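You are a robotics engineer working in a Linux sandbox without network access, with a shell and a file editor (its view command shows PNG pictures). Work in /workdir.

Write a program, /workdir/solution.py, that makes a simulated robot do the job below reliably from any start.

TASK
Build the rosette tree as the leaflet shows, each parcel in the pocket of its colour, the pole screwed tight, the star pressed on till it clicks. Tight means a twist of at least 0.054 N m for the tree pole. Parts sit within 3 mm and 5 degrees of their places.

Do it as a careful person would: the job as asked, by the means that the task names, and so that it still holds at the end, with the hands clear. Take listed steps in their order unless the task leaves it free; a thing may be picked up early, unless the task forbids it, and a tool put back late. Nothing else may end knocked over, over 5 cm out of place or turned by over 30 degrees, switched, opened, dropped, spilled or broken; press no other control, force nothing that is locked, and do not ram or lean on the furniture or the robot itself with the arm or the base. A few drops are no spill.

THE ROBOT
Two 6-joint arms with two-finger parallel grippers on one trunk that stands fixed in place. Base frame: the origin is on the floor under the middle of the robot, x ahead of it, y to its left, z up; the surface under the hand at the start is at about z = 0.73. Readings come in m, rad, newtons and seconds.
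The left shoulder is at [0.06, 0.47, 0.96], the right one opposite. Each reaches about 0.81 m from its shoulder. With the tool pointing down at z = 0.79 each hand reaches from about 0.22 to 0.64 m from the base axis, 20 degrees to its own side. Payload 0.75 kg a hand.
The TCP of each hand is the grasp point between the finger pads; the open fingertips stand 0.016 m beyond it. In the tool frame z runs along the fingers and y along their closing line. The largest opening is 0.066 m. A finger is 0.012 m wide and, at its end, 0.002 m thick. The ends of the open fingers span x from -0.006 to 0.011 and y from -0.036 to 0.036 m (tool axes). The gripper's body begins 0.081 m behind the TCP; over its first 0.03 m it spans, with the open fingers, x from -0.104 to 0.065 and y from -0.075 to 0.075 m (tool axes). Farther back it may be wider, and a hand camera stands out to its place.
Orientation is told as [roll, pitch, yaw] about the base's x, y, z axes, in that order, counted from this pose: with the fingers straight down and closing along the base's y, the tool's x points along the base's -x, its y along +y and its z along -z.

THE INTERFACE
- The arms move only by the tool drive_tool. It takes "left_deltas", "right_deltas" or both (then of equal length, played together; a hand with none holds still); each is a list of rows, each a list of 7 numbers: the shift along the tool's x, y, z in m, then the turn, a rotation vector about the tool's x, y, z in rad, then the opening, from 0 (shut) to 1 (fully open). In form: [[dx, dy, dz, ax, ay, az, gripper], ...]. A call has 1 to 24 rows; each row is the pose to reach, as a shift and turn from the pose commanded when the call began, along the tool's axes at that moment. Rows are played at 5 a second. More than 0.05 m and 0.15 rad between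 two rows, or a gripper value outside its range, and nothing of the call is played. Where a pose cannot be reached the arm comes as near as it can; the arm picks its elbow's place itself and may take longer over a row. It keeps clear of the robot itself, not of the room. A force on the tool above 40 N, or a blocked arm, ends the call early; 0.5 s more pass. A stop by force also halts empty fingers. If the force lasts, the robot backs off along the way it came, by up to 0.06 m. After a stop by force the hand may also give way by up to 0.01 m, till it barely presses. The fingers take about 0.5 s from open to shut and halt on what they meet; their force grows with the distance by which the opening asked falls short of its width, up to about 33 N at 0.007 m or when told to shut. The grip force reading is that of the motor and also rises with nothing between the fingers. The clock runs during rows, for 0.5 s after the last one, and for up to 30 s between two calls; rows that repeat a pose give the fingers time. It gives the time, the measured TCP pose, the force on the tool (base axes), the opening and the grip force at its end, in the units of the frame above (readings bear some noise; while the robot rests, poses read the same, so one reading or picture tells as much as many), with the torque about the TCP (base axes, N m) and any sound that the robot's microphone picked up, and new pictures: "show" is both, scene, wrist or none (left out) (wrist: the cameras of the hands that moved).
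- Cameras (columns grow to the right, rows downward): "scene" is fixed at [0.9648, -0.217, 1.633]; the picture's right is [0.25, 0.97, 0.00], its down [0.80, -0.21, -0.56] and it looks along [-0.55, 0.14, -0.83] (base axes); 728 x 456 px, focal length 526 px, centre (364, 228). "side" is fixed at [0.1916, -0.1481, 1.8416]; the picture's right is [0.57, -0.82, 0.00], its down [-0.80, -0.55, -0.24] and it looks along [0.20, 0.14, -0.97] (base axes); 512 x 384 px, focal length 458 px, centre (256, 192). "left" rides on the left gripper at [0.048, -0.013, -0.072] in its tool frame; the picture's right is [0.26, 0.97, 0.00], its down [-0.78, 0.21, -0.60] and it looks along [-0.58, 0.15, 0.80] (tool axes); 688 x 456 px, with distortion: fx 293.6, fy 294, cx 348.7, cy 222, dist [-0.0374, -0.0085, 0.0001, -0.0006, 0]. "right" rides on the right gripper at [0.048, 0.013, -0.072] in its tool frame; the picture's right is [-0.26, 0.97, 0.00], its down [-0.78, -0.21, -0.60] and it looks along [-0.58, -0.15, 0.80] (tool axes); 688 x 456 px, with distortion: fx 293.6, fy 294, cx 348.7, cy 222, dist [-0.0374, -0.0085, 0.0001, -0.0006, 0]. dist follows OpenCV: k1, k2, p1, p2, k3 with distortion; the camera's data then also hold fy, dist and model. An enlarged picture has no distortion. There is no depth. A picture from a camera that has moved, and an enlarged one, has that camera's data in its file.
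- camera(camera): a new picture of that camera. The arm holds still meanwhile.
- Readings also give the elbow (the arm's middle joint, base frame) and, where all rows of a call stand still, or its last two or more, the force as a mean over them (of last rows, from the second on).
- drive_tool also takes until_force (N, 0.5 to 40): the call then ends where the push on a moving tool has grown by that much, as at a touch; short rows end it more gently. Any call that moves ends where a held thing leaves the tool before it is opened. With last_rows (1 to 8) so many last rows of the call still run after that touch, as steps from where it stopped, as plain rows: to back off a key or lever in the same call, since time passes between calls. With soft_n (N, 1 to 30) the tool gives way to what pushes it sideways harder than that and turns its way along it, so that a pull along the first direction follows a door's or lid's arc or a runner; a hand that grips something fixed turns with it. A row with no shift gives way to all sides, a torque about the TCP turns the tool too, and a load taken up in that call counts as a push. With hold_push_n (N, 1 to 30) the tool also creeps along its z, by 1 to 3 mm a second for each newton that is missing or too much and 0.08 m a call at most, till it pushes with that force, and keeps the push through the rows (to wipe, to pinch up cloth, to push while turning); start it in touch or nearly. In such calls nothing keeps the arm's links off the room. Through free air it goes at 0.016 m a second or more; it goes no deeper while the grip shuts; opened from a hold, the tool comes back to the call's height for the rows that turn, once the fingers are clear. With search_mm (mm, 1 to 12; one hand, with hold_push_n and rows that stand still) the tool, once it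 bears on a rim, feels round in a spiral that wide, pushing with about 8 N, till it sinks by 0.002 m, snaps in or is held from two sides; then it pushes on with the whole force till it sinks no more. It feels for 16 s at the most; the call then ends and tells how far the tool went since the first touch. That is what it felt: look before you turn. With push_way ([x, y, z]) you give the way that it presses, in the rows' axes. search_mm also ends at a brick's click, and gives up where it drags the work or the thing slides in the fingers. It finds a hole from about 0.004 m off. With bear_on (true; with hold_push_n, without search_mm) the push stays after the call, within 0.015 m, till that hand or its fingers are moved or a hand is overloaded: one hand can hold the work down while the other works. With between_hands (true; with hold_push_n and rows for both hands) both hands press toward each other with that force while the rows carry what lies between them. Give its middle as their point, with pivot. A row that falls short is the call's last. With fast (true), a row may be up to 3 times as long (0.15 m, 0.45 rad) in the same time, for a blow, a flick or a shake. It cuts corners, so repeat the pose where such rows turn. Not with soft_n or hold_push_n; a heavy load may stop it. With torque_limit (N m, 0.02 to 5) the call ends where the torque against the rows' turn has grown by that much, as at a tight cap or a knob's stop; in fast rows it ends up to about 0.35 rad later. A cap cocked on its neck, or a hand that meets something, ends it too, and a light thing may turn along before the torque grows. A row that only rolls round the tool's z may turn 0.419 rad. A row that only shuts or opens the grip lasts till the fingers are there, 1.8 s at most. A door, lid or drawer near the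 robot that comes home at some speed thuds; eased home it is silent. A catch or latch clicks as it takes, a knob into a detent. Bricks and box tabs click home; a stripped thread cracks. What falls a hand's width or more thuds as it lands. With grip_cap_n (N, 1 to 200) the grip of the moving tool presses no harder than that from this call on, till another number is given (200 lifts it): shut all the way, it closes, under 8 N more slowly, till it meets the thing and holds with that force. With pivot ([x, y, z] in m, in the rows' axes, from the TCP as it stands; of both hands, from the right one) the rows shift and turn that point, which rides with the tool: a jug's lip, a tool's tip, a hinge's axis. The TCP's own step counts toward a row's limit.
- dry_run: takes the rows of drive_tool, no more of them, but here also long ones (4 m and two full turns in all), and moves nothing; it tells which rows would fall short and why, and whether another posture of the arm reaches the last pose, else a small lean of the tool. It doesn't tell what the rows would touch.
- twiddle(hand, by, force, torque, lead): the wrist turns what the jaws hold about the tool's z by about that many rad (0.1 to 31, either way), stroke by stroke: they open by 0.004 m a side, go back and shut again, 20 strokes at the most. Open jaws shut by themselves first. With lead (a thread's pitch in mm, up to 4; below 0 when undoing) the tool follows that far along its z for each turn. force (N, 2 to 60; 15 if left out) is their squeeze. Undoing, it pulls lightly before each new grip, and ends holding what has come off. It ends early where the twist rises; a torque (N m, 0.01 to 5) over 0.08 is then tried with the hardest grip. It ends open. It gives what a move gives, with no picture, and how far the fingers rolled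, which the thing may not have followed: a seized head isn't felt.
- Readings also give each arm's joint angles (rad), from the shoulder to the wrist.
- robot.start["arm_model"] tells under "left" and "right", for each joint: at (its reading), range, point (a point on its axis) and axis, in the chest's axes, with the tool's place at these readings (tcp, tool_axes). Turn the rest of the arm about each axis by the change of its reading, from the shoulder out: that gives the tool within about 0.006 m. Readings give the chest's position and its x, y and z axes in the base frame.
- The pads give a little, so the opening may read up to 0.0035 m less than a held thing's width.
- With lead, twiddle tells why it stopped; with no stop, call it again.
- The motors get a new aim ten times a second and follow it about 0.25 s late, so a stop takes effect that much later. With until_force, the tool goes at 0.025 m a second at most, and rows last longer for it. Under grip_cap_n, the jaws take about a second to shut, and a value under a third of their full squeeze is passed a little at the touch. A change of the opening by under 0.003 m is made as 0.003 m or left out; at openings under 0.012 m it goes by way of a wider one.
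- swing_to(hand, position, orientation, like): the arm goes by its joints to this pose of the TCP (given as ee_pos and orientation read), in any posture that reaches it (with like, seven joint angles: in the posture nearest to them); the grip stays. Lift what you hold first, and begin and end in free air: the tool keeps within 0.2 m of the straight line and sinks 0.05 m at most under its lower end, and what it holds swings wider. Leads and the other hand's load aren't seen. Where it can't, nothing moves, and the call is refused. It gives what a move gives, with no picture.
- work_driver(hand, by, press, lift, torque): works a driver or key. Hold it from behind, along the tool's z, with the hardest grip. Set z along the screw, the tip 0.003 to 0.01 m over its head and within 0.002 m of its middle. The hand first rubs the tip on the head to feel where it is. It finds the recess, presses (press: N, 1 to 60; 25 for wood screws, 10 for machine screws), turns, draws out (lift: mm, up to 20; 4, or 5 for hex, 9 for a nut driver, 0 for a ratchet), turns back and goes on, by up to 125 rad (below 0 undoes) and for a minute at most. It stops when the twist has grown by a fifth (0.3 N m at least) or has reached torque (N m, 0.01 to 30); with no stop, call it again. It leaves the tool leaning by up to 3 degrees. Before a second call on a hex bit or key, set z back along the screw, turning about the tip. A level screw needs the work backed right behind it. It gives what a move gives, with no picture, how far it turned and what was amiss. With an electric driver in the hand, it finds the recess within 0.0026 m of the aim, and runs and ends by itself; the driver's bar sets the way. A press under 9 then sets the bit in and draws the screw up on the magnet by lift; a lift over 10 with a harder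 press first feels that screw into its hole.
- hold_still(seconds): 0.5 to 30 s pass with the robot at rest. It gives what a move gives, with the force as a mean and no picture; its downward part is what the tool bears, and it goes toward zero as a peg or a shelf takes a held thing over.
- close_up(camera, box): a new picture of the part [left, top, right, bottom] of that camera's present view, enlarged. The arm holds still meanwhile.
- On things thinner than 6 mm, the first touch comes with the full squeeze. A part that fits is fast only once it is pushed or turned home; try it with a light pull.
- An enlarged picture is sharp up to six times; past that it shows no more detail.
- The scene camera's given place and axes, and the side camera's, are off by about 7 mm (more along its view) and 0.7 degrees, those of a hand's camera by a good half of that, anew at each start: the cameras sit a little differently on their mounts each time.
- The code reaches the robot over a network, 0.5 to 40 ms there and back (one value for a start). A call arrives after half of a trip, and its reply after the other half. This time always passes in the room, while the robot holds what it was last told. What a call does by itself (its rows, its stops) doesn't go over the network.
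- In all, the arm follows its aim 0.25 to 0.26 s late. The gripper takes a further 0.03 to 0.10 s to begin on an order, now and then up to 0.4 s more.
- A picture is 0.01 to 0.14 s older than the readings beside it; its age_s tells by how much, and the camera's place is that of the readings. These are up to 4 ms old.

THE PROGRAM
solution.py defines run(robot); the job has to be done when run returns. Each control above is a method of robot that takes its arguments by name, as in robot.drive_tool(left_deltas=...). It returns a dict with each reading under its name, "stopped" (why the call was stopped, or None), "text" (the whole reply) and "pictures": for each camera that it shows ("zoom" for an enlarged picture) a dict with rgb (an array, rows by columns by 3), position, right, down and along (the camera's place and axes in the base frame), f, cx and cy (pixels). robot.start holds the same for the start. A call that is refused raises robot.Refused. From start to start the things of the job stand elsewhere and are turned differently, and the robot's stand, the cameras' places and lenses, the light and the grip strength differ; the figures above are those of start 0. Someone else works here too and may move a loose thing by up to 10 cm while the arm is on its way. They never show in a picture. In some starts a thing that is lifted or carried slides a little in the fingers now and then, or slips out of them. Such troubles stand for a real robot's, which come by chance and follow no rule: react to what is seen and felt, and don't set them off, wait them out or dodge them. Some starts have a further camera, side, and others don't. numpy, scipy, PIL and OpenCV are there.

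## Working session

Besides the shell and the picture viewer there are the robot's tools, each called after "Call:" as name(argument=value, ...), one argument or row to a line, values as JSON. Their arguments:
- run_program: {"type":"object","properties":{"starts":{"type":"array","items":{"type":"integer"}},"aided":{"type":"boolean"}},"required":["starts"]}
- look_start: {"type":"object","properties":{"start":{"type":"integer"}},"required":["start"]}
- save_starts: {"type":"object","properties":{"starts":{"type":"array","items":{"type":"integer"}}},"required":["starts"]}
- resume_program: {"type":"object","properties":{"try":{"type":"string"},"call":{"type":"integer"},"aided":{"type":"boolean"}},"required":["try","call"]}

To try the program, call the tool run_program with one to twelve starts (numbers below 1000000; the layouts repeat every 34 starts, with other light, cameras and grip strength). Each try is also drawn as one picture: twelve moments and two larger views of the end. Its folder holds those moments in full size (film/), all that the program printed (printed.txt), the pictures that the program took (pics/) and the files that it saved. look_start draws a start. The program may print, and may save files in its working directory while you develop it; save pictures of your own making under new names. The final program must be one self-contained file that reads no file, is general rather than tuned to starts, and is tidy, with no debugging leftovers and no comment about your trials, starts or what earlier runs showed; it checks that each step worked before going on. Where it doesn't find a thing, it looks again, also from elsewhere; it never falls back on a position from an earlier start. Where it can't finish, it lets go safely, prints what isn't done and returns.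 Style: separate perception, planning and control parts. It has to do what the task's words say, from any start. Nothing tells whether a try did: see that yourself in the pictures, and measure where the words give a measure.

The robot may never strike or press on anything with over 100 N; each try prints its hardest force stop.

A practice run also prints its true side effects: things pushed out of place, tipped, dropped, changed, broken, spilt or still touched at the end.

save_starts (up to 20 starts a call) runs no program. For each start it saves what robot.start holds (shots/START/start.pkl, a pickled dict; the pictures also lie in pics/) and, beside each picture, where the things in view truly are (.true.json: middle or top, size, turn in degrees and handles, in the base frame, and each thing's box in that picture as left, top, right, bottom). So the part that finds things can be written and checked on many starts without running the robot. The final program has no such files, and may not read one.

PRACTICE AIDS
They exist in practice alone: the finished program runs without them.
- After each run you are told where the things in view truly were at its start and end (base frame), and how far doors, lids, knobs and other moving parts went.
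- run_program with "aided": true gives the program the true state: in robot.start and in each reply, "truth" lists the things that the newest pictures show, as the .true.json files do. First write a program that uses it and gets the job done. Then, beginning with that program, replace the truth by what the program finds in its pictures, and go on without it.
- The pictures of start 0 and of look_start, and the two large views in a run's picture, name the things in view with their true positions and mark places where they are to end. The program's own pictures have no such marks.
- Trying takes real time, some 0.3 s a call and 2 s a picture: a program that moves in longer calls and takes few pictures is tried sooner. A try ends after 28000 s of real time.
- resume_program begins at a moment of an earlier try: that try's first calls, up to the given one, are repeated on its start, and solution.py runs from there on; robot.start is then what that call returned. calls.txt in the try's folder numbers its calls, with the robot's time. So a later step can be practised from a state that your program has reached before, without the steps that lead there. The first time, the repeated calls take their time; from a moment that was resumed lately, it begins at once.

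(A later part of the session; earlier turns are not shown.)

```bash
cd /workdir && cat src/00_header.py src/10_geometry.py src/15_shapes.py
```

```text
"""Builds the rosette tree: parcels, pole, trunk, rosettes with beads between them, and the star."""

import collections
import contextlib
import functools
import itertools
import math

import cv2
import numpy as np
from scipy.sparse.csgraph import dijkstra
from scipy.spatial.transform import Rotation

FULL_OPENING, HARDEST_GRIP = 0.066, 200
TABLE, MAT = 0.730, 0.739


SAFE_TWIST = 1.5 * 0.054
# =============================================================================================
# Geometry and kinematics
# =============================================================================================

UP = np.array([0.0, 0.0, 1.0])
TOOL_DOWN = np.diag([-1.0, 1.0, -1.0])


def unit(v):
    return v / np.linalg.norm(v, axis=-1, keepdims=True)


def wrap(angle, period=2 * np.pi):
    return (angle + period / 2) % period - period / 2


def rot_z(a):
    c, s = math.cos(a), math.sin(a)
    return np.array([[c, -s, 0.0], [s, c, 0.0], [0.0, 0.0, 1.0]])


def rot_y(a):
    c, s = math.cos(a), math.sin(a)
    return np.array([[c, 0.0, s], [0.0, 1.0, 0.0], [-s, 0.0, c]])


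def rot_exp(vector):
    return cv2.Rodrigues(np.asarray(vector, float))[0]


def rot_log(matrix):
    return Rotation.from_matrix(matrix).as_rotvec()


def rot_between(a, b):
    """The smallest rotation that takes the unit vector a to b."""
    axis = np.cross(a, b)
    sine = np.linalg.norm(axis)
    return np.eye(3) if sine < 1e-9 else rot_exp(axis / sine * math.atan2(sine, a @ b))


def angle_between(a, b):
    return math.atan2(np.linalg.norm(np.cross(a, b)), a @ b)


def level(heading):
    return np.array([math.cos(heading), math.sin(heading), 0.0])


def tool_axes(heading, lean):
    """Tool axes with a level closing line, the fingers leaning from straight down to `heading`."""
    return rot_z(heading) @ rot_y(-lean) @ TOOL_DOWN


class Pose:
    """A rigid transform with the rotation R and the position p."""

    def __init__(self, R=None, p=(0.0, 0.0, 0.0)):
        self.R = np.eye(3) if R is None else R
        self.p = np.array(p, float)

    def __matmul__(self, other):
        return Pose(self.R @ other.R, self.R @ other.p + self.p)

    def inverse(self):
        return Pose(self.R.T, -self.R.T @ self.p)

    def apply(self, points):
        return np.asarray(points) @ self.R.T + self.p

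    def shifted(self, shift):
        return Pose(self.R, self.p + shift)

    def turned(self, rotation, centre):
        return Pose(rotation @ self.R, rotation @ (self.p - centre) + centre)

    def gap(self, other):
        """Distance and angle to another pose."""
        cosine = (np.sum(self.R * other.R) - 1) / 2
        return np.linalg.norm(self.p - other.p), math.acos(min(1.0, max(-1.0, cosine)))

    def towards(self, other, part):
        turn = rot_exp(part * rot_log(self.R.T @ other.R))
        return Pose(self.R @ turn, self.p + part * (other.p - self.p))


class Linkage:
    """One arm's kinematics. Joints: waist, shoulder, elbow, forearm roll, wrist pitch, roll."""

    JOINTS = [0, 1, 3, 4, 5, 6]

    def __init__(self, model, chest):
        points = np.array(model["point"])[self.JOINTS]
        axes = np.array(model["axis"])[self.JOINTS]
        forearm, hand = points[4] - points[2], np.array(model["tcp"]) - points[4]
        self.signs = np.sign([axes[0, 2], 1, 1, axes[3] @ forearm, 1, axes[5] @ hand])
        at = self.from_readings(model["at"])
        self.shoulder = points[1] + np.round(chest, 2)
        self.upper = (rot_z(at[0]) @ rot_y(at[1])).T @ (points[2] - points[1]) * [1, 0, 1]
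        self.forearm, self.hand = np.linalg.norm(forearm), np.linalg.norm(hand)
        self.limits = np.sort(np.array(model["range"])[self.JOINTS] * self.signs[:, None]) + [0.1, -0.1]
        self.limits[1, 1] += 0.075

    def from_readings(self, angles):
        return np.array(angles)[self.JOINTS] * self.signs

    def to_readings(self, q):
        return np.insert(q * self.signs, 2, 0.0).tolist()

    def within_limits(self, q):
        return bool(((q > self.limits[:, 0]) & (q < self.limits[:, 1])).all())

    def chain(self, q):
        """Elbow, wrist, tool pose and the joints' axes."""
        waist = rot_z(q[0])
        fore = waist @ rot_y(q[1] + q[2])
        rolled = fore @ rot_z(q[3])
        R = rolled @ rot_y(q[4]) @ rot_z(q[5])
        elbow = self.shoulder + waist @ rot_y(q[1]) @ self.upper
        wrist = elbow + self.forearm * fore[:, 2]
        axes = np.array([UP, waist[:, 1], waist[:, 1], fore[:, 2], rolled[:, 1], R[:, 2]])
        return elbow, wrist, Pose(R, wrist + self.hand * R[:, 2]), axes

    def forward(self, q):
        return self.chain(q)[2]

    def jacobian(self, q):
        elbow, wrist, tool, axes = self.chain(q)
        origins = np.array([self.shoulder, self.shoulder, elbow, wrist, wrist, wrist])
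        return np.vstack([np.cross(axes, tool.p - origins).T, axes.T])

    def inverse(self, pose, near=None):
        """Joint angles for a pose, with the wrist posture nearest to `near`; None if too far."""
        x, y, z = pose.p - self.hand * pose.R[:, 2] - self.shoulder
        upper, crook = math.hypot(self.upper[0], self.upper[2]), math.atan2(*self.upper[::2])
        cosine = (x * x + y * y + z * z - upper ** 2 - self.forearm ** 2) / (2 * upper * self.forearm)
        if abs(cosine) >= 1:
            return None
        bend = math.acos(cosine)
        rise = math.atan2(self.forearm * math.sin(bend), upper + self.forearm * cosine)
        arm = [math.atan2(y, x), math.atan2(math.hypot(x, y), z) - rise - crook, bend + crook]
        rest = (rot_z(arm[0]) @ rot_y(arm[1] + arm[2])).T @ pose.R
        roll, pitch = math.atan2(rest[1, 2], rest[0, 2]), math.acos(min(1.0, max(-1.0, rest[2, 2])))
        if abs(wrap(roll - (0.0 if near is None else near[3]))) > np.pi / 2:
            roll, pitch = wrap(roll + np.pi), -pitch
        last = (rot_z(roll) @ rot_y(pitch)).T @ rest
        return np.array(arm + [roll, pitch, math.atan2(last[1, 0], last[0, 0])])
# =============================================================================================
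# The shapes of the parts and of the hand
# =============================================================================================

class Solid:
    """A surface of quadrilaterals that knows which of its edges a camera sees.

    Each loft is a stack of closed rings, listed so that the outside is on the right when one
    walks along the rings' own way (counter-clockwise) with the next ring overhead. It comes with
    one material per band; bands whose material is None only hide other things.
    """

    def __init__(self, *lofts):
        quads, materials, edges, sides = [], [], [], []
        for rings, bands in lofts:
            count, first = rings.shape[1], len(quads)
            for k, j in itertools.product(range(len(bands)), range(count)):
                here, after = first + k * count + j, (j + 1) % count
                quads.append([rings[k, j], rings[k, after], rings[k + 1, after], rings[k + 1, j]])
                materials.append(bands[k])
                edges.append([rings[k, after], rings[k + 1, after]])
                sides.append([here, here - j + after])
                if k:
                    edges.append([rings[k, j], rings[k, after]])
                    sides.append([here, here - count])
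        self.quads, self.materials = np.array(quads), np.array(materials, object)
        normals = np.cross(self.quads[:, 2] - self.quads[:, 0], self.quads[:, 3] - self.quads[:, 1])
        self.areas, self.normals = np.linalg.norm(normals, axis=1) / 2, unit(normals)
        drawn = np.array([m is not None for m in materials])[np.array(sides)].all(1)
        self.edges, self.sides = np.array(edges)[drawn], np.array(sides)[drawn]
        self.sharp = (self.normals[self.sides[:, 0]] * self.normals[self.sides[:, 1]]).sum(1) < 0.8

    def cloud(self, spacing):
        """Points all over the surface, about `spacing` apart."""
        points = []
        for a, b, c, d in self.quads:
            u, v = (np.linspace(0, 1, int(np.linalg.norm(spans, axis=1).max() / spacing) + 2)[:, None]
                    for spans in ([b - a, c - d], [d - a, c - b]))
            points.append(((a + u * (b - a)) * (1 - v[:, None]) + (d + u * (c - d)) * v[:, None]).reshape(-1, 3))
        points = np.concatenate(points)
        return points[np.unique(np.round(points / spacing / 0.7), axis=0, return_index=True)[1]]

    def facing(self, eye):
        return ((eye - self.quads[:, 0]) * self.normals).sum(1) > 0

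    def hides(self, points, eye):
        """Which points lie behind this solid, seen from `eye`."""
        front = self.facing(eye)
        quads, normals, rays = self.quads[front] - eye, self.normals[front], points - eye
        walls = np.cross(np.roll(quads, -1, axis=1), quads)
        within = (rays @ walls.reshape(-1, 3).T).reshape(len(points), len(quads), 4).min(2) >= -1e-14
        return (within & (rays @ normals.T < (quads[:, 0] * normals).sum(1) - 1.5e-4)).any(1)

    def outline(self, eye, spacing):
        """Points and directions along the creases and contours that are seen from `eye`."""
        front = self.facing(eye)[self.sides].sum(1)
        edges = self.edges[(front == 1) | (self.sharp & (front == 2))]
        spans = edges[:, 1] - edges[:, 0]
        ends = np.cumsum(np.linalg.norm(spans, axis=1))
        places = np.arange(spacing / 2, ends[-1], spacing)
        which = np.searchsorted(ends, places)
        along = unit(spans[which])
        points = edges[which, 1] - along * (ends[which] - places)[:, None]
        seen = ~self.hides(points, eye)
        return points[seen], along[seen]


def ring(xy, z):
    return np.c_[xy, np.full(len(xy), z)]


def lathe(profile, bands, count=24):
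    """A loft round the z axis through (radius, height) points in millimetres, from the foot up."""
    angles = np.arange(count) * 2 * np.pi / count
    circle = np.c_[np.cos(angles), np.sin(angles)] * 2 / (1 + math.cos(np.pi / count))
    return np.array([ring(r * circle, z) for r, z in profile]) / 1000, bands


def prism(polygon, profile, bands, centre=(0, 0)):
    """A loft of a polygon through (scale, height) points, in millimetres."""
    return np.array([ring(scale * np.array(polygon) + centre, z) for scale, z in profile]) / 1000, bands


SQUARE = [(0.5, -0.5), (0.5, 0.5), (-0.5, 0.5), (-0.5, -0.5)]
CROSS = [rot_z(k * np.pi / 2)[:2, :2] @ corner for k in range(4) for corner in [(13.1, -2.05), (13.1, 2.05), (2.05, 2.05)]]
BORE = [(6.5, 0), (5.55, -0.95)]
POCKETS = [(colour, np.array([0.036 * x, 0.036 * y, -0.008]))
           for colour, x, y in [("blue", 1, 1), ("blue", -1, -1), ("red", 1, -1), ("red", -1, 1)]]
BASE_HEIGHT, POCKET_DEPTH, POLE_LENGTH, STUD_LENGTH = 0.022, 0.008, 0.230, 0.0065

# Each part's frame lies in the middle of its top; the star's at the mouth of its socket.
BEAD = Solid(lathe([(5.55, -9.05), (6.5, -10), (8.8, -10), (10.1, -8.5), (10.8, -6.7), (11, -5), (10.8, -3.3),
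                    (10.1, -1.5), (8.8, 0)] + BORE + [(5.55, -9.05)], ["bore"] + ["red"] * 8 + ["bore"] * 2))
TRUNK = Solid(lathe([(0, -50), (13, -50), (13, -0.2), (12.8, 0)] + BORE + [(5.55, -49)], ["brown"] * 4 + ["bore"] * 2))
CUP = Solid(lathe([(0, -32), (14, -32), (14, 0), (6.3, 0), (6.3, -20)], ["wood"] * 3 + ["bore"]))
POLE = Solid(lathe([(0, -236.5), (3, -236.5), (3, -230), (5, -230), (5, -1.8), (3.2, 0), (0, 0)],
                   ["steel"] * 2 + ["wood"] * 4))
POLE_TOP = Solid(lathe([(5, -14), (5, -1.8), (3.2, 0), (0, 0)], ["wood"] * 3))
POLE_FOOT = Solid(lathe([(0, -6.5), (3, -6.5), (3, 0), (5, 0), (5, 60)], ["steel"] * 2 + ["wood"] * 2))
POLE_HEEL = Solid(lathe([(0, 0), (5, 0), (5, 5)], ["wood"] * 2))
PARCEL = Solid(prism(SQUARE, [(0, -24), (23, -24), (26, -22.45), (26, 0), (0, 0)], ["paper"] * 4),
               prism(CROSS, [(1, -21.5), (1, 0.2), (0, 0.2)], ["ribbon"] * 2))
POST = Solid(lathe([(0, -9), (4, -9), (4, 0), (0, 0)], ["wood"] * 3))
LEAFLET = Solid(prism([(0, -215), (4, -215), (4, 215), (0, 215)], [(1, 0), (1, 330), (0.9, 331)], ["paper"] * 2))


def base_solid(size=120, pocket=27, hole=3.5):
    lofts = [prism(SQUARE, [(size, -8), (size, 0), (size - 1, 0)], ["brown"] * 2),
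             lathe([(8, 0), (hole, 0), (hole, -8)], ["brown", "bore"])]
    for colour, floor in POCKETS:
        rings, bands = prism(SQUARE, [(size / 2, 0), (pocket, 0), (pocket, -8), (0, -8)],
                             ["brown", "brown", colour], 1000 * floor[:2])
        rings[0, :, :2] += np.sign(floor[:2]) * size / 4000 - floor[:2]
        lofts.append((rings, bands))
    return Solid(*lofts)


BASE = base_solid()


def rosette_solid(radius, foot, squash=1.0):
    """Only the hub is measured; a grip squashes it along y."""
    rings, bands = lathe([(0, -15), (radius, -foot), (radius, 9 - foot), (11, -11), (11, 0)] + BORE + [(5.55, -14)],
                         [None, None, None, "wood", "wood", "bore", "bore"])
    rings[3:, :, 1] *= squash
    return Solid((rings, bands))


def star_solid():
    angles = np.pi / 2 + np.arange(10) * np.pi / 5
    points = np.c_[np.cos(angles), np.sin(angles)] * np.tile([25, 12.3], 5)[:, None]
    rings, bands = prism(points, [(0, -4), (1, -4), (1, 4), (0, 4)], ["glitter"] * 3, (0, 27))
    socket = lathe([(5.3, 10), (5.3, 1), (6.3, 0), (9.7, 0), (9.7, 16), (0, 16)], ["bore"] * 2 + ["gold"] * 3)
    return Solid((rings[..., [2, 0, 1]], bands), socket)


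STAR = star_solid()


PADS = np.array([0.004, 0.0, 0.012])


@functools.lru_cache(64)
def fingers(width):
    """Both fingers at an opening, in the tool's frame."""
    sections = [(-72, -20, 20, 7.5, 29), (-52, -29, 28, 6.8, 28), (-34, -22.5, 17, 5.0, 25), (16.3, -1.6, 8.3, 0, 1.6)]
    rings = np.array([ring([(x1, y0), (x1, y1), (x0, y1), (x0, y0)], z) for z, x0, x1, y0, y1 in sections])
    rings = np.r_[rings, rings[-1:] * 0 + rings[-1].mean(0)] / 1000 + [0, width / 2, 0]
    return Solid(*[(side + [0, 0.001, 0], [None] * 4) for side in (rings, rings[:, ::-1] * [1, -1, 1])])


def slab(outline, y0, y1):
    """A part of the hand: an outline in the tool's x and z, drawn out along y."""
    rings, bands = prism(outline, [(0, y0), (1, y0), (1, y1), (0, y1)], [None] * 3, np.zeros(2))
    rings[[0, -1], :, :2] = rings[1, :, :2].mean(0)
    return rings[..., [0, 2, 1]], bands


def hand_body(side):
    """The fingers' rail, the motor and wrist, the hand's camera, and the bracket opposite."""
    camera = 13 if side == "right" else -13
    return Solid(slab([(-35, -72), (30, -72), (30, -102), (-35, -102)], -75, 75),
                 slab([(-35, -102), (35, -102), (35, -225), (-35, -225)], -40, 40),
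                 slab([(43, -71), (65, -71), (65, -93), (30, -105), (30, -90)], camera - 14, camera + 14),
                 slab([(-35, -95), (-95, -88), (-104, -93), (-113, -115), (-80, -135), (-35, -125)], -35, 35))
```

```bash
cd /workdir && cat src/20_control.py src/60_crew.py
```

```text
# =============================================================================================
# Control
# =============================================================================================

class Trouble(Exception):
    """A step did not go as planned."""


class Missing(Trouble):
    """A part is not where it was believed to be."""


class Askew(Trouble):
    """A part does not sit in the hand as it was believed to."""


class Resisted(Trouble):
    """A turn has met the torque at which it was to end."""


class Arm:
    """Moves one arm to true poses, making up for its encoder offsets, sag and friction.

    `motor` holds the joint angles as the motors read them, `q` the true ones. `part` is what the
    hand holds and `hold` that part's pose in the tool's frame.
    """

    ROW_SHIFT, ROW_TURN, ROW_JOINT = 0.04, 0.13, 0.2
    AT_REST = np.array([3, 3, 3, 8, 8, 8]) * 1e-4
    STIFFNESS = np.array([58, 300, 380, 60, 60, 20])

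    def __init__(self, robot, side):
        self.robot, self.side = robot, side
        self.links = Linkage(robot.start["arm_model"][side], robot.start["chest position"])
        self.offsets, self.lens_error = np.zeros(6), Pose()
        self.learned_lag = {1: np.zeros(6), -1: np.zeros(6)}
        self.opening, self.sounds = FULL_OPENING, []
        self.part = self.hold = None
        self.note(robot.start)
        self.aim, self.aim_joints = self.links.forward(self.motor), self.motor.copy()
        self.lens = View(robot.start["pictures"][side], side)
        self.mount = self.aim.inverse() @ self.lens.read
        self.body = hand_body(side).cloud(0.012)

    # ----- readings

    def note(self, reply):
        """Takes over the readings of a reply; the fine TCP reading refines the coarse joints."""
        def read(name):
            return reply[f"{self.side}_{name}"]
        coarse = self.links.from_readings(read("joint angles"))
        model = self.links.forward(coarse)
        axes = Rotation.from_euler("xyz", read("orientation")).as_matrix() @ TOOL_DOWN
        miss = np.r_[read("ee_pos") - model.p, rot_log(axes @ model.R.T)]
        weights = 1 / np.array([1e-4] * 3 + [1.2e-3] * 3)
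        J = self.links.jacobian(coarse) * weights[:, None]
        self.motor = coarse + np.linalg.solve(J.T @ J + np.eye(6) / 7e-4 ** 2, J.T @ (miss * weights))
        self.width, self.force = read("grip_width"), np.array(read("force"))
        self.sounds += [line for line in reply["text"].splitlines() if line.startswith("heard")]
        self.reply, self.rested = reply, False

    @property
    def q(self):
        return self.motor + self.offsets

    @property
    def pose(self):
        return self.links.forward(self.q)

    def lag(self, q, way):
        """How far each joint stands from its command while it turns in the direction `way`."""
        _, _, tool, axes = self.links.chain(q)
        upper, fore = math.sin(q[1] + 0.2), math.sin(q[1] + q[2])
        _, hand, _, roll, pitch, _ = axes @ np.cross(UP, tool.R[:, 2])
        rising = np.array([-3.2, -3.3 + 8 * upper + 1.1 * fore + 3.5 * hand, -4.5 + 4.2 * fore + 1.7 * hand,
                           -3.5 + 4.9 * roll - 1.1 * abs(roll), -4.5 + 4.9 * pitch - 1.1 * abs(pitch), -4.5])
        falling = np.array([2.4, 5.6 + 28.8 * upper + 21.5 * fore + 4.9 * hand, 14 * fore - 1.9 * hand,
                            4.5 + 4.9 * roll + 1.1 * abs(roll), 2.8 + 4.9 * pitch + 1.1 * abs(pitch), 3.0])
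        return ((rising / 1000 + self.learned_lag[1]) * (1 + way)
                + (falling / 1000 + self.learned_lag[-1]) * (1 - way)) / 2

    # ----- moves

    def play(self, commands, **options):
        """Plays motor commands, one a row, in as few calls as the row limits allow."""
        rows, last = [], self.aim
        for command in commands:
            pose = self.links.forward(command)
            shift, turn = last.gap(pose)
            parts = int(max(shift / 0.049, turn / 0.147)) + 1
            rows += [last.towards(pose, k / parts) for k in range(1, parts)] + [pose]
            last = pose
        for first in range(0, len(rows), 24):
            batch, back = rows[first:first + 24], self.aim.inverse()
            deltas = [[*step.p, *rot_log(step.R), self.opening / FULL_OPENING] for step in (back @ row for row in batch)]
            self.note(self.robot.drive_tool(**{f"{self.side}_deltas": np.array(deltas).tolist()}, **options))
            self.aim = batch[-1]
            if self.interrupted():
                gaps = [np.abs(command - self.aim_joints).max() for command in commands]
                return self.play(commands[np.argmin(gaps):], **options)
        self.aim_joints = np.array(commands[-1])

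    def aim_at(self, q):
        """Goes by the joints to true angles, after which the command is known exactly; False if refused."""
        command = q - self.offsets - self.lag(q, np.clip((q - self.q) / 0.01, -1, 1))
        pose = self.links.forward(command)
        angles = Rotation.from_matrix(pose.R @ TOOL_DOWN).as_euler("xyz")
        try:
            self.note(self.robot.swing_to(hand=self.side, position=pose.p.tolist(), orientation=angles.tolist(),
                                          like=self.links.to_readings(command)))
        except self.robot.Refused:
            return False
        self.aim, self.aim_joints = pose, command
        return True

    def interrupted(self):
        """Whether the last move ended early on a false alarm; a real cause is raised."""
        stop = self.reply["stopped"] or "out of reach" * ("out of reach" in self.reply["text"])
        if stop and (not self.aim_at(self.q) or self.reply["stopped"]):
            self.aim, self.aim_joints = self.links.forward(self.motor), self.motor
        if self.part and self.width < 0.004:
            part, self.part = self.part, None
            raise Missing(f"the {part.name} is not in the hand")
        if stop and "left the tool" not in stop:
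            raise (Resisted if "torque grew" in stop else Trouble)(f"the {self.side} arm did not get there: {stop}")
        return bool(stop)

    def swing(self, q):
        """Goes by the joints to true angles, in shorter legs where the long one is refused."""
        if not self.aim_at(q):
            if np.abs(q - self.q).max() < 0.1:
                raise Trouble(f"the {self.side} arm cannot swing there")
            self.swing((self.q + q) / 2)
            self.swing(q)
        elif self.interrupted():
            self.swing(q)

    def follow(self, path, pace=1.0, rest=1, **options):
        """Goes through true joint waypoints, leading each joint by its friction."""
        points = [self.q]
        for target in path:
            start = points[-1]
            probes = [self.links.forward(start + (target - start) * k / 4) for k in range(5)]
            shift, turn = 4 * np.max([a.gap(b) for a, b in zip(probes, probes[1:])], axis=0)
            size = max(shift / self.ROW_SHIFT, turn / self.ROW_TURN, np.abs(target - start).max() / self.ROW_JOINT)
            count = int(size / pace) + 1
            points += [start + (target - start) * k / count for k in range(1, count + 1)]
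        commands = [q - self.offsets - self.lag(q, np.clip((q - before) / self.AT_REST / 2, -1, 1))
                    for before, q in zip(points, points[1:])]
        self.play(commands + commands[-1:] * rest, **options)

    def through(self, poses, **options):
        path = [self.q]
        for pose in poses:
            path.append(self.links.inverse(pose, path[-1]))
            if path[-1] is None:
                raise Trouble(f"a pose is out of the {self.side} arm's reach")
        self.follow(path[1:], **options)

    def line(self, goal, **options):
        """Goes straight to a pose."""
        start = self.pose
        shift, turn = start.gap(goal)
        count = int(max(shift / 0.02, turn / 0.1)) + 1
        self.through([start.towards(goal, k / count) for k in range(1, count + 1)], **options)

    def nudge(self, goal, point=np.zeros(3), free=True):
        """One short step to a pose near by; gives by how much a point of the tool's frame misses.

        In free air it also learns the joints' lag.
        """
        now, scale = self.pose, np.array([1, 1, 1, 0.06, 0.06, 0.06])
        miss = np.r_[goal.apply(point) - now.apply(point), rot_log(goal.R @ now.R.T)]
        J = self.links.jacobian(self.q)
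        J[:3] += np.cross(J[3:].T, now.R @ point).T
        J *= scale[:, None]
        step = np.linalg.solve(J.T @ J + 0.012 ** 2 * np.eye(6), J.T @ (miss * scale))
        way = np.sign(step) * (np.abs(step) > self.AT_REST)
        target = self.motor + step * np.abs(way)
        self.play([target - self.lag(self.q, way)] * 2)
        for sense, learned in self.learned_lag.items():
            learned[:3] += (0.5 * free * np.clip(self.motor - target, -0.008, 0.008) * (way == sense))[:3]
        return self.pose.apply(point) - goal.apply(point)

    def home_in(self, goal, point=np.zeros(3), lead=0.003 * UP, tolerance=0.0006):
        """Comes to a pose in shrinking steps from one side, until it is there within the tolerance."""
        for share in (1, 0.4, 0, 0, 0, 0, 0):
            miss = self.nudge(goal.shifted(share * lead), point)
            if not share and np.linalg.norm(miss * [1, 1, 0.6]) < tolerance:
                break

    def press(self, rest, force):
        """Bears down with a force from the motor angles at which it rests on something."""
        J = self.links.jacobian(self.q)
        way = -np.sign(J[2]) * (np.abs(J[2]) > 0.02)
        self.play([rest - self.lag(self.q, way) - force * J[2] / self.STIFFNESS] * 2)

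    def relax(self):
        """Takes the strain out of the joints, so that they do not creep."""
        self.play([self.motor - self.lag(self.q, 0)])
        self.rested = True

    def grip(self, opening, rows=3, **options):
        """Sets the fingers' opening, in metres, and waits for them."""
        self.opening = opening
        self.play([self.aim_joints] * rows, **options)

    # ----- the hand's camera

    def true_camera(self, view):
        """Where the camera truly was when it took a picture."""
        mount = self.links.forward(view.motor).inverse() @ view.read
        return self.links.forward(view.motor + self.offsets) @ self.lens_error @ mount

    def camera_at(self, tool):
        """The hand's camera as it stands, or would stand, with the tool at a pose."""
        self.lens.pose = tool @ self.lens_error @ self.mount
        return self.lens

    def look(self, point=None, radius=None):
        """Takes a picture at rest, enlarged to a radius round a point if those are given."""
        if not self.rested:
            self.relax()
        if point is None:
            reply = self.robot.camera(camera=self.side)
        else:
            lens = self.camera_at(self.pose)
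            size = np.array(lens.size)
            zoom = np.clip(size[1] / 2 / lens.K[0, 0] * np.linalg.norm(point - lens.pose.p) / radius, 1, 6)
            corner = np.clip(lens.project(point) - size / zoom / 2, 0, size - size / zoom)
            reply = self.robot.close_up(camera=self.side, box=np.r_[corner, corner + size / zoom].astype(int).tolist())
        view = View(reply["pictures"][self.side if point is None else "zoom"], self.side)
        view.motor, view.tool, view.width = self.motor, self.pose, self.width
        view.pose = self.true_camera(view)
        view.screens = [(fingers(self.width), view.tool)]
        return view
# =============================================================================================
# Control: getting about, looking, taking and letting go
# =============================================================================================

class Crew:
    """Both arms in the scene. `taken` is the run by which the last part was picked up."""

    def __init__(self, robot):
        self.arms = {side: Arm(robot, side) for side in ("left", "right")}
        self.scene = Scene()
        self.planner = Planner(self.scene, list(self.arms.values()))
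        self.casts, self.surveys, self.taken = {}, 0, None

    @property
    def holder(self):
        return next((arm for arm in self.arms.values() if arm.part), None)

    def travel(self, arm, goal):
        """Swings to some joint angles by a free route."""
        if goal is None:
            raise Trouble(f"a pose is out of the {arm.side} arm's reach")
        for stop in route(Figure(arm, arm.width, loaded=True), self.planner.room(arm), arm.q, goal):
            start = arm.q
            count = int(np.abs((stop - start) * [1, 1, 1, 0.5, 0.5, 0.3]).max()) + 1
            for k in range(1, count + 1):
                arm.swing(start + (stop - start) * k / count)

    def park(self, arm):
        parked = posture(arm, *PARKED)
        if np.abs(arm.q - parked).max() > 0.1:
            self.travel(arm, parked)

    def watch(self, arm, stops, point, radius):
        """Close pictures of a place from each of some postures."""
        views = []
        for q in stops:
            self.travel(arm, q)
            views.append(arm.look(point, radius))
        return views

    # ----- surveys

    def first_survey(self):
        """Looks the table over, calibrates the arms from the pictures and finds everything."""
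        scene, views = self.scene, []
        self.surveys += 1
        for arm in self.arms.values():
            arm.swing(posture(arm, *PARKED))
        for arm in self.arms.values():
            for q in survey_postures(arm, self.surveys - 1):
                arm.swing(q)
                views.append(arm.look())
            arm.swing(posture(arm, *PARKED))
        scene.leaflet = find_leaflet(calibrate(self.arms, views))
        self.casts = {side: colour_cast([view for view in views if view.side == side]) for side in self.arms}
        finder = Finder(scene, views, self.casts, scene.screens())
        scene.mat, scene.base = finder.find_mat(), finder.find_base()
        finder.find_parts(scene.parts)
        scene.posts = finder.find_posts()

    def survey(self, parts):
        """Looks the table over again for some parts."""
        views = []
        self.surveys += 1
        for arm in self.arms.values():
            self.park(arm)
        for arm in self.arms.values():
            arm.grip(FULL_OPENING)
            for q in survey_postures(arm, self.surveys - 1):
                if self.planner.room(arm).clearance(Figure(arm, arm.width).at(q)) > 0.02:
                    self.travel(arm, q)
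                    views.append(arm.look())
            self.park(arm)
        Finder(self.scene, views, self.casts, self.scene.screens()).find_parts(parts)

    # ----- taking and letting go

    def check_lying(self, part, views, reach):
        """Brings a lying part's pose up to date from close pictures."""
        screens = [*self.scene.others(part), (BASE, self.scene.base)]
        fit = gauge_lying(part, views, self.scene.rival_poses(part), reach, screens)
        if fit.support < part.sure:
            self.scene.refuted.append(part.centre[:2])
            part.pose = None
            raise Missing(f"the {part.name} is not where it was seen")
        part.pose, part.spread = min(part.alike(fit.pose), key=lambda pose: pose.gap(part.pose)[1]), fit.spread

    def check_held(self, arm, radius=0.02):
        """Brings the held part's pose in the hand up to date; gives the picture."""
        part = arm.part
        view = arm.look(arm.pose.apply(PADS), max(radius, part.sight))
        fit = gauge_held(part.gripped or part.solid, view, arm.pose @ arm.hold, self.scene.others(part))
        if fit.support < 0.9 * part.sure:
            raise Askew(f"the {part.name} does not sit well in the hand")
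        arm.hold = arm.pose.inverse() @ fit.pose
        return view

    def take(self, part, run):
        """Picks a part up, looking at it closely on the way."""
        arm, grasp, way_in = run.arm, run.grasp.pose, run.poses[0].p - run.poses[-1].p
        part.pose = planned = run.poses[-1] @ grasp.inverse()

        def confirm(views, reach, slack):
            self.check_lying(part, views, reach)
            shift, turn = planned.gap(part.pose)
            if shift > slack or turn > 0.25:
                raise Trouble(f"the {part.name} has shifted")

        self.park(self.planner.other(arm))
        arm.grip(run.opening)
        tools = poses_around(run.poses[0], (0, 20, 40), (-35, 0, 35), (-20, 0, 20))
        targets, seen_at = [(part.solid, planned)], run.poses[-1].apply(PADS)
        stops = vantages(arm, self.planner.room(arm), tools, run.joints[0], targets, self.scene.others(part), run.poses[-1])
        views = self.watch(arm, stops, seen_at, part.sight + 0.015)
        confirm(views, 0.01, 0.008)
        self.travel(arm, arm.links.inverse((part.pose @ grasp).shifted(way_in), arm.q))
        arm.line((part.pose @ grasp).shifted(way_in / 5), pace=0.6)
        arm.nudge((part.pose @ grasp).shifted(way_in / 10))
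        confirm(views + [arm.look(seen_at, part.sight + 0.004)], 0.004, 0.012)
        arm.home_in(part.pose @ grasp, lead=way_in / 20, tolerance=0.001)
        arm.relax()
        miss = arm.pose.inverse() @ part.pose @ grasp
        self.taken = run._replace(poses=[(part.pose @ grasp).shifted(way_in), part.pose @ grasp])
        arm.grip(run.grasp.width + 0.006, rows=2)
        arm.grip(0, rows=7, grip_cap_n=part.squeeze)
        arm.part, arm.hold, part.pose = part, Pose(miss.R, miss.p * [1, 0, 1]) @ run.grasp.firm.pose.inverse(), None
        arm.line(arm.pose.shifted(UP * HOVER), pace=0.6)
        self.check_held(arm)

    def let_go(self, arm, opening, way_out):
        """Opens the fingers and draws them off; gives a close picture of the part left behind."""
        part, seen_at = arm.part, arm.pose.apply(PADS)
        arm.relax()
        part.pose, arm.part = arm.pose @ arm.hold, None
        arm.grip(opening, rows=4)
        arm.line(arm.pose.shifted(way_out), pace=0.6)
        return arm.look(seen_at, part.sight + 0.01)

    def put_down(self, arm, spot=None):
        """Lays the held part on a spot, or on free mat, or else where it came from, however it has slid in the fingers."""
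        part = arm.part
        spots = [spot] if spot else itertools.islice(self.planner.spots(part), 40 * (part.kind != "pole"))
        run = cheapest(self.planner.take(arm, part, self.taken.grasp.firm, spot) for spot in spots) or self.taken
        tool = run.poses[-1]
        lying, points = tool @ run.grasp.firm.pose.inverse(), part.solid.quads.reshape(-1, 3)
        self.travel(arm, arm.links.inverse(tool.shifted(HOVER * UP), run.joints[-1]))
        with contextlib.suppress(Askew):
            self.check_held(arm)
        foot, meant = (tool @ arm.hold).apply(points), lying.apply(points)
        tool = tool.shifted(np.r_[(lying.apply(part.tip) - (tool @ arm.hold).apply(part.tip))[:2], meant[:, 2].min() - foot[:, 2].min()])
        arm.line(tool.shifted(0.01 * UP), pace=0.6)
        arm.home_in(tool.shifted(0.001 * UP), tolerance=0.0015)
        view = self.let_go(arm, run.opening, run.poses[0].p - run.poses[-1].p)
        part.pose, part.spread = lying, [0.006, 0.006, 0.003, part.wobble, part.wobble, 0.3]
        self.check_lying(part, [view], 0.01)

    def get_clear(self, arm):
        """Draws a hand back from whatever it is close to. What is well on the pole is let go."""
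        part, pole = arm.part, self.scene.pole
        if part and pole.placed:
            x, y, z = pole.pose.inverse().apply((arm.pose @ arm.hold).apply(part.tip))
            if z < -0.012 and math.hypot(x, y) < 0.008:
                arm.part = None
        if self.planner.room(arm).clearance(Figure(arm, arm.width, loaded=True).at(arm.q)) < 0.01:
            if arm.opening == 0 and not arm.part:
                arm.grip(min(arm.width + WIDE_GAP, FULL_OPENING))
            with contextlib.suppress(Trouble):
                arm.line(arm.pose.shifted(0.03 * UP) if arm.part else backed_off(arm.pose), pace=0.5)
```

```bash
cd /workdir && cat src/65_build.py
```

```text
# =============================================================================================
# Control: building the tree
# =============================================================================================

class Builder(Crew):
    """Puts the parts in their places.

    attempts:   how often the held part may still be brought to its seat before it is taken anew
    brought:    the name of the part that was last brought to its seat and is not yet known to be there
    unfastened: the pole or the star that is set on but not yet fast, with its run
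    rescues:    how many parts may still be shifted ahead of time
    """

    SETBACKS, STEPS, ATTEMPTS = 40, 160, 4

    def __init__(self, robot):
        super().__init__(robot)
        self.attempts, self.brought, self.unfastened, self.rescues = 0, None, None, 4

    # ----- checks

    def check_base(self, views, screens):
        scene = self.scene
        fit = gauge(BASE, views, scene.base, [0.002] * 3 + [0.004, 0.004, 0.02], 0.005, scene.others(None) + screens)
        if fit.support < 0.35:
            raise Trouble("the base is not where it was seen")
        scene.base = fit.pose

    def check_seated(self, part, views, seat):
        """Counts a part as placed if pictures show it in its seat."""
        part.pose, part.spread = seat, [0.0015, 0.0015, 0.002, 0.05, 0.05, 0.1]
        self.check_lying(part, views, 0.005)
        tilted = part.kind == "parcel" and angle_between(part.pose.R[:, 2], seat.R[:, 2]) > 0.08
        if tilted or abs(part.pose.p[2] - seat.p[2]) > 0.003:
            part.pose = part.pose if part.kind == "parcel" else None
            raise Trouble(f"the {part.name} does not sit in its place")
        part.pose, part.placed, self.brought = seat, True, None

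    def inspect(self, solid, pose, radius, screens):
        """Close pictures of a solid from two sides, by whichever arm can take them."""
        middle = pose.apply(solid.quads.mean((0, 1)))
        for arm in self.arms.values():
            with contextlib.suppress(Trouble):
                self.park(self.planner.other(arm))
                arm.grip(FULL_OPENING)
                stops = vantages(arm, self.planner.room(arm), poses_facing(arm, middle), None, [(solid, pose)], screens)
                return self.watch(arm, stops, middle, radius)
        raise Trouble("no arm finds a place to look from")

    def post_watcher(self, run, tools, targets, screens=()):
        """The two postures, the lower one last, in which the free hand sees some targets and is clear of a run."""
        watcher = self.planner.other(run.arm)
        watcher.grip(FULL_OPENING)
        room = self.planner.room(watcher, [shape for q in run.joints for shape in arm_blocks(run.arm, q)])
        stops = vantages(watcher, room, tools, None, targets, [*self.scene.others(self.scene.pole), *screens])
        return sorted(stops, key=lambda q: -watcher.links.forward(q).p[2])

    # ----- the parcels

    def seat_parcel(self, arm, run):
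        """Measures the parcel against its pocket and lowers it in."""
        scene, part = self.scene, arm.part
        pocket = scene.base.inverse() @ run.poses[3] @ arm.hold
        rim = pocket.shifted(POCKET_DEPTH * UP)

        def tool(height):
            return scene.base @ rim.shifted(height * UP) @ arm.hold.inverse()

        self.travel(arm, run.joints[0])
        self.check_held(arm)
        for _ in range(5):
            arm.line(tool(0.007), pace=0.6)
            self.check_base([self.check_held(arm, 0.045)], [(part.solid, arm.pose @ arm.hold)])
            tip = arm.hold.apply(part.tip)
            arm.home_in(tool(0.002), tip)
            for height in (-0.0005, -0.003, -0.006):
                arm.nudge(tool(height), tip, free=False)
            self.check_held(arm)
            if (scene.base.inverse() @ arm.pose @ arm.hold).apply(part.tip)[2] < -0.0035:
                break
        else:
            raise Trouble(f"the {part.name} does not go into its pocket")
        view = self.let_go(arm, run.opening, run.poses[-1].p - run.poses[-2].p)
        self.check_seated(part, [view], scene.base @ pocket)

    # ----- the pole

    def watch_foot(self, run):
        """Has the free hand look at the pole's foot from two sides and stay there; gives the pictures."""
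        base, watcher = self.scene.base, self.planner.other(run.arm)
        stops = self.post_watcher(run, poses_facing(watcher, base.p + 0.01 * UP), [(POLE_HEEL, base)])
        return self.watch(watcher, stops, base.p + 0.02 * UP, 0.045)

    def check_hanging_pole(self, arm, views):
        """Measures the base and the foot of the pole that an arm holds over it."""
        scene, foot = self.scene, Pose(None, -POLE_LENGTH * UP)
        self.check_base(views, [(POLE, arm.pose @ arm.hold)])
        fit = gauge(POLE_FOOT, views, arm.pose @ arm.hold @ foot, [0.003] * 3 + [0.03, 0.03, 0.001], 0.007, scene.others(None))
        if fit.support < 0.4:
            raise Trouble("the pole's foot is not in sight")
        arm.hold = arm.pose.inverse() @ fit.pose @ foot.inverse()

    def pole_gap(self, watcher):
        """How high the foot of the pole stands over the base."""
        scene = self.scene
        view = watcher.look(scene.base.p + 0.02 * UP, 0.045)
        self.check_base([view], [(POLE, scene.seats(scene.pole)[0])])
        return gauge_gap(view, scene.base, scene.others(scene.pole) + view.screens)

    def seat_pole(self, arm, run):
        """Sets the pole's stud into the base while the other hand watches, and screws it tight."""
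        scene, pole = self.scene, arm.part
        upright = scene.base.inverse() @ run.poses[1] @ arm.hold

        def tool(gap):
            return scene.base @ upright.shifted(gap * UP) @ arm.hold.inverse()

        self.travel(arm, run.joints[0])
        self.check_held(arm)
        arm.line(tool(STUD_LENGTH + 0.012), pace=0.6)
        arm.relax()
        self.check_hanging_pole(arm, self.watch_foot(run))
        tip = arm.hold.apply(pole.tip)
        for attempt in range(7):
            aside = 0.0005 * math.sqrt(attempt) * level(2.4 * attempt)
            arm.home_in(tool(STUD_LENGTH + 0.002).shifted(aside), tip, tolerance=0.0005)
            for depth in (0.0005, 0.003, 0.0055):
                arm.nudge(tool(STUD_LENGTH - depth).shifted(aside), tip, free=False)
            if self.pole_gap(self.planner.other(arm)) < STUD_LENGTH - 0.002:
                pole.pose, arm.part, self.unfastened = scene.seats(pole)[0], None, (pole, run)
                return self.screw(arm, run)
            arm.line(tool(STUD_LENGTH + 0.005), pace=0.3)
        raise Trouble("the pole's stud does not go into the base")

    def screw(self, arm, run):
        """Turns the pole stroke by stroke until it is down and twice resists well over the twist that is asked."""
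        scene, pole = self.scene, self.scene.pole
        angle = (len(run.poses) - 2) * 2 * np.pi / pole.turns
        grasp, gap, turned_when_down, resisted = scene.base.inverse() @ run.poses[1], np.inf, 0.0, 0

        def turn(goal, sink=0.0, **options):
            """Takes the hand round the pole, to an angle from where the strokes begin."""
            start = arm.pose
            by = goal - rot_log(start.R @ (scene.base @ grasp).R.T)[2]
            shares = np.linspace(0, 1, int(abs(by) / 0.12) + 2)[1:]
            arm.through([start.turned(rot_z(by * share), scene.base.p).shifted(-UP * sink * share) for share in shares], **options)

        for _ in range(int(50 / angle)):
            if arm.opening:
                arm.home_in(scene.base @ grasp, lead=0 * UP, tolerance=0.001)
                arm.grip(0, rows=5, grip_cap_n=pole.squeeze if gap > 0.0015 else HARDEST_GRIP)
            if arm.width < 0.003:
                pole.pose = self.unfastened = None
                raise Missing("the pole does not stand in the base")
            try:
                turn(-angle, 0.001, torque_limit=SAFE_TWIST)
                resisted = 0
            except Resisted:
                resisted += 1
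            arm.relax()
            arm.grip(run.opening)
            gap = self.pole_gap(self.planner.other(arm))
            turned_when_down += angle * (gap < 0.0006)
            if gap < 0.0006 and (resisted >= 2 or turned_when_down > 10):
                pole.pose, pole.placed, self.unfastened = scene.seats(pole)[0], True, None
                return arm.line(backed_off(arm.pose), pace=0.6)
            turn(0)
        raise Trouble("the pole does not come tight")

    # ----- what goes onto the pole

    def check_hovering(self, arm, run):
        """Has the free hand measure the held part's tilt and where the pole's top lies from it."""
        scene, part, pole = self.scene, arm.part, self.scene.pole
        solid, held, hand = part.gripped or part.solid, arm.pose @ arm.hold, (fingers(arm.width), arm.pose)
        low, high = pole.pose.apply(-0.01 * UP), held.apply(solid.quads[..., 2].max() * UP)
        tools = poses_facing(self.planner.other(arm), held.apply(part.tip), (1.1, 1.22, 1.34))
        stops = self.post_watcher(run, tools, [(POLE_TOP, pole.pose), (solid, held)], [hand, (solid, held)])
        views = self.watch(self.planner.other(arm), stops, (low + high) / 2, (high - low)[2] / 2 + 0.012)
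        fit = gauge_shown(solid, views, held, hand, scene.others(part))
        if fit.support < 0.75 * part.sure:
            raise Askew(f"the {part.name} does not sit well in the hand")
        top = gauge(POLE_TOP, views, pole.pose, [0.003] * 6, 0.01, [*scene.others(pole), (solid, fit.pose)])
        if top.support < 0.45:
            raise Trouble("the pole's top is not where it should be")
        held = held.turned(fit.pose.R @ held.R.T, arm.pose.apply(PADS))
        place = held.apply(part.tip) + top.pose.p - fit.pose.apply(part.tip)
        arm.hold, pole.pose = arm.pose.inverse() @ held, Pose(rot_between(UP, unit(place - scene.base.p)), place)

    def thread(self, arm, run):
        """Sets the held part on the pole's top and guides it down to its seat."""
        scene, part, pole = self.scene, arm.part, self.scene.pole
        axes = (run.poses[3] @ arm.hold).R
        arm.sounds.clear()

        def tool(depth):
            R = rot_between(axes[:, 2], pole.pose.R[:, 2]) @ axes
            return Pose(R, pole.pose.apply(-depth * UP - part.tip)) @ arm.hold.inverse()

        def check_upright():
            if angle_between((arm.pose @ arm.hold).R[:, 2], pole.pose.R[:, 2]) > 0.16:
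                raise Trouble(f"the {part.name} has tipped in the hand")

        self.travel(arm, arm.links.inverse(tool(-0.028), run.joints[0]))
        arm.relax()
        with contextlib.suppress(Askew):
            self.check_held(arm)
        self.check_hovering(arm, run)
        check_upright()
        tip = arm.hold.apply(part.tip)
        arm.line(tool(-0.009), pace=0.6)
        arm.home_in(tool(-0.002), tip)
        for depth in (0.0005, 0.003, 0.006):
            arm.nudge(tool(depth), tip, free=False)
        self.check_held(arm)
        check_upright()
        if (arm.pose @ arm.hold).apply(part.tip)[2] > pole.pose.p[2] - 0.003:
            raise Trouble(f"the {part.name} does not go onto the pole")
        seat = Pose(axes, scene.seats(part)[0].p)
        arm.line(tool(pole.pose.p[2] - seat.apply(part.tip)[2] - 0.0025), pace=0.5)
        view = self.let_go(arm, run.opening, run.poses[-1].p - run.poses[-2].p)
        if part.kind != "star":
            return self.check_seated(part, [view], seat)
        part.pose, self.unfastened = seat, (part, run)
        self.park(self.planner.other(arm))
        self.press_star(arm, part)

    def check_star(self, arm, star):
        """Measures the star on the pole from where the hand stands."""
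        view, seat = arm.look(star.pose.p + 0.02 * UP, star.sight), self.scene.seats(star)[0]
        fit = gauge(STAR, [view], Pose(star.pose.R, seat.p), [0.001, 0.001, 0.003, 0.05, 0.05, 0.1], 0.005, self.scene.others(star))
        star.pose = fit.pose if fit.support > 0.4 else None
        if not star.pose:
            self.unfastened = None
            raise Missing("the star is not on the pole")

    def press_star(self, arm, star):
        """Bears on the star's shoulders, harder and harder, until it clicks."""
        def clicked():
            return any("snap" in sound or "click" in sound for sound in arm.sounds)

        start = arm.pose
        self.check_star(arm, star)
        pads = [0.0105 * np.sign(-start.R[2, 0]), 0.001, 0.004]
        tool = Pose(start.R, star.pose.apply(0.0365 * UP) - start.R @ pads)
        arm.line(start.shifted(0.04 * UP), pace=0.6)
        arm.grip(0.022)
        arm.line(tool.shifted(0.02 * UP), pace=0.6)
        arm.home_in(tool.shifted(0.002 * UP), lead=0.006 * UP)
        arm.nudge(tool.shifted(-0.001 * UP), free=False)
        rest = arm.motor
        for force in range(2, 42, 2):
            if clicked() or arm.force[2] > 34:
                break
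            arm.press(rest, force)
        arm.relax()
        arm.line(arm.pose.shifted(0.025 * UP), pace=0.6)
        arm.line(backed_off(arm.pose), pace=0.6)
        arm.grip(FULL_OPENING)
        arm.line(start, pace=0.6)
        self.check_star(arm, star)
        if not clicked():
            raise Trouble("the star has not clicked")
        star.placed, self.unfastened = True, None

    # ----- the job

    def run_errand(self, errand):
        self.attempts = 0
        self.take(errand.part, errand.take)
        if errand.spot:
            return self.put_down(self.holder, errand.spot)
        self.attempts = self.ATTEMPTS * (2 if errand.part.kind == "pole" else 1)

    def deliver(self, arm):
        """Brings the held part to its seat."""
        part, self.attempts = arm.part, self.attempts - 1
        self.park(self.planner.other(arm))
        run = self.planner.put(arm, part, self.taken.grasp.firm, arm.hold)
        if not run:
            self.attempts = 0
            raise Trouble(f"the {part.name} cannot be brought on as it is held")
        self.brought = part.name
        {"parcel": self.seat_parcel, "pole": self.seat_pole}.get(part.kind, self.thread)(arm, run)

    def fasten(self, part, run):
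        """Goes back to the pole or the star that is not fast yet."""
        arm = run.arm
        self.park(self.planner.other(arm))
        arm.grip(run.opening)
        tool = backed_off(run.poses[1]) if part.kind == "pole" else run.poses[-1]
        self.travel(arm, arm.links.inverse(tool, run.joints[1]))
        if part.kind == "star":
            return self.press_star(arm, part)
        self.watch_foot(run)
        arm.line(run.poses[1], pace=0.6)
        self.screw(arm, run)

    def seek_in_seat(self):
        """Looks whether the part that was last brought has got to its seat after all."""
        scene = self.scene
        lost = [part for part in scene.due() if not part.pose and part.kind not in ("pole", "star")]
        for part in lost:
            for seat in scene.seats(part):
                with contextlib.suppress(Trouble):
                    if part.name == self.brought and not part.pose:
                        self.check_seated(part, self.inspect(part.solid, seat, part.sight + 0.01, scene.others(part)), seat)

    def recover(self):
        """Gets the hands clear, and free unless they may try again; then seeks what is not known to be somewhere."""
        scene = self.scene
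        for arm in self.arms.values():
            self.get_clear(arm)
        if self.holder and self.attempts:
            return
        if self.holder:
            self.brought = None
            self.put_down(self.holder)
        self.seek_in_seat()
        if not all(part.pose for part in scene.parts):
            self.survey([part for part in scene.loose() if not self.unfastened or part is not self.unfastened[0]])
            self.rescues = max(self.rescues, 1)

    def step(self):
        """Does the next thing that has to be done."""
        scene = self.scene
        if not scene.base:
            self.first_survey()
            if not all(part.pose for part in scene.parts):
                raise Missing("not all parts have been found")
        elif self.unfastened:
            self.fasten(*self.unfastened)
        elif self.holder:
            self.deliver(self.holder)
        elif self.rescues:
            errand = self.planner.rescue()
            self.rescues = self.rescues - 1 if errand else 0
            if errand:
                self.run_errand(errand)
        elif errand := self.planner.next_errand():
            self.run_errand(errand)
        else:
            for part in scene.due():
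                part.pose = None
            raise Missing(f"there is no way to bring the {part.name}")

    def build(self):
        """Works until all is placed or too much has gone wrong; gives the last trouble, if any is left."""
        trouble, setbacks = None, 0
        for _ in range(self.STEPS):
            if not self.scene.loose() or setbacks > self.SETBACKS:
                break
            try:
                if trouble and self.scene.base:
                    self.recover()
                else:
                    self.step()
                trouble = None
            except Trouble as new:
                trouble, setbacks = new, setbacks + 1
        return trouble

    def finish(self):
        """Lays down what is still held and takes both hands away."""
        for arm in self.arms.values() if self.scene.base else ():
            with contextlib.suppress(Trouble):
                self.get_clear(arm)
                if arm.part:
                    self.put_down(arm)
            with contextlib.suppress(Trouble):
                self.park(arm)


def run(robot):
    builder = Builder(robot)
    trouble = builder.build()
    builder.finish()
    left = [part.name for part in builder.scene.loose()]
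    print(f"Not done ({trouble}); not in place: {', '.join(left)}" if left else "The tree is built.")
```

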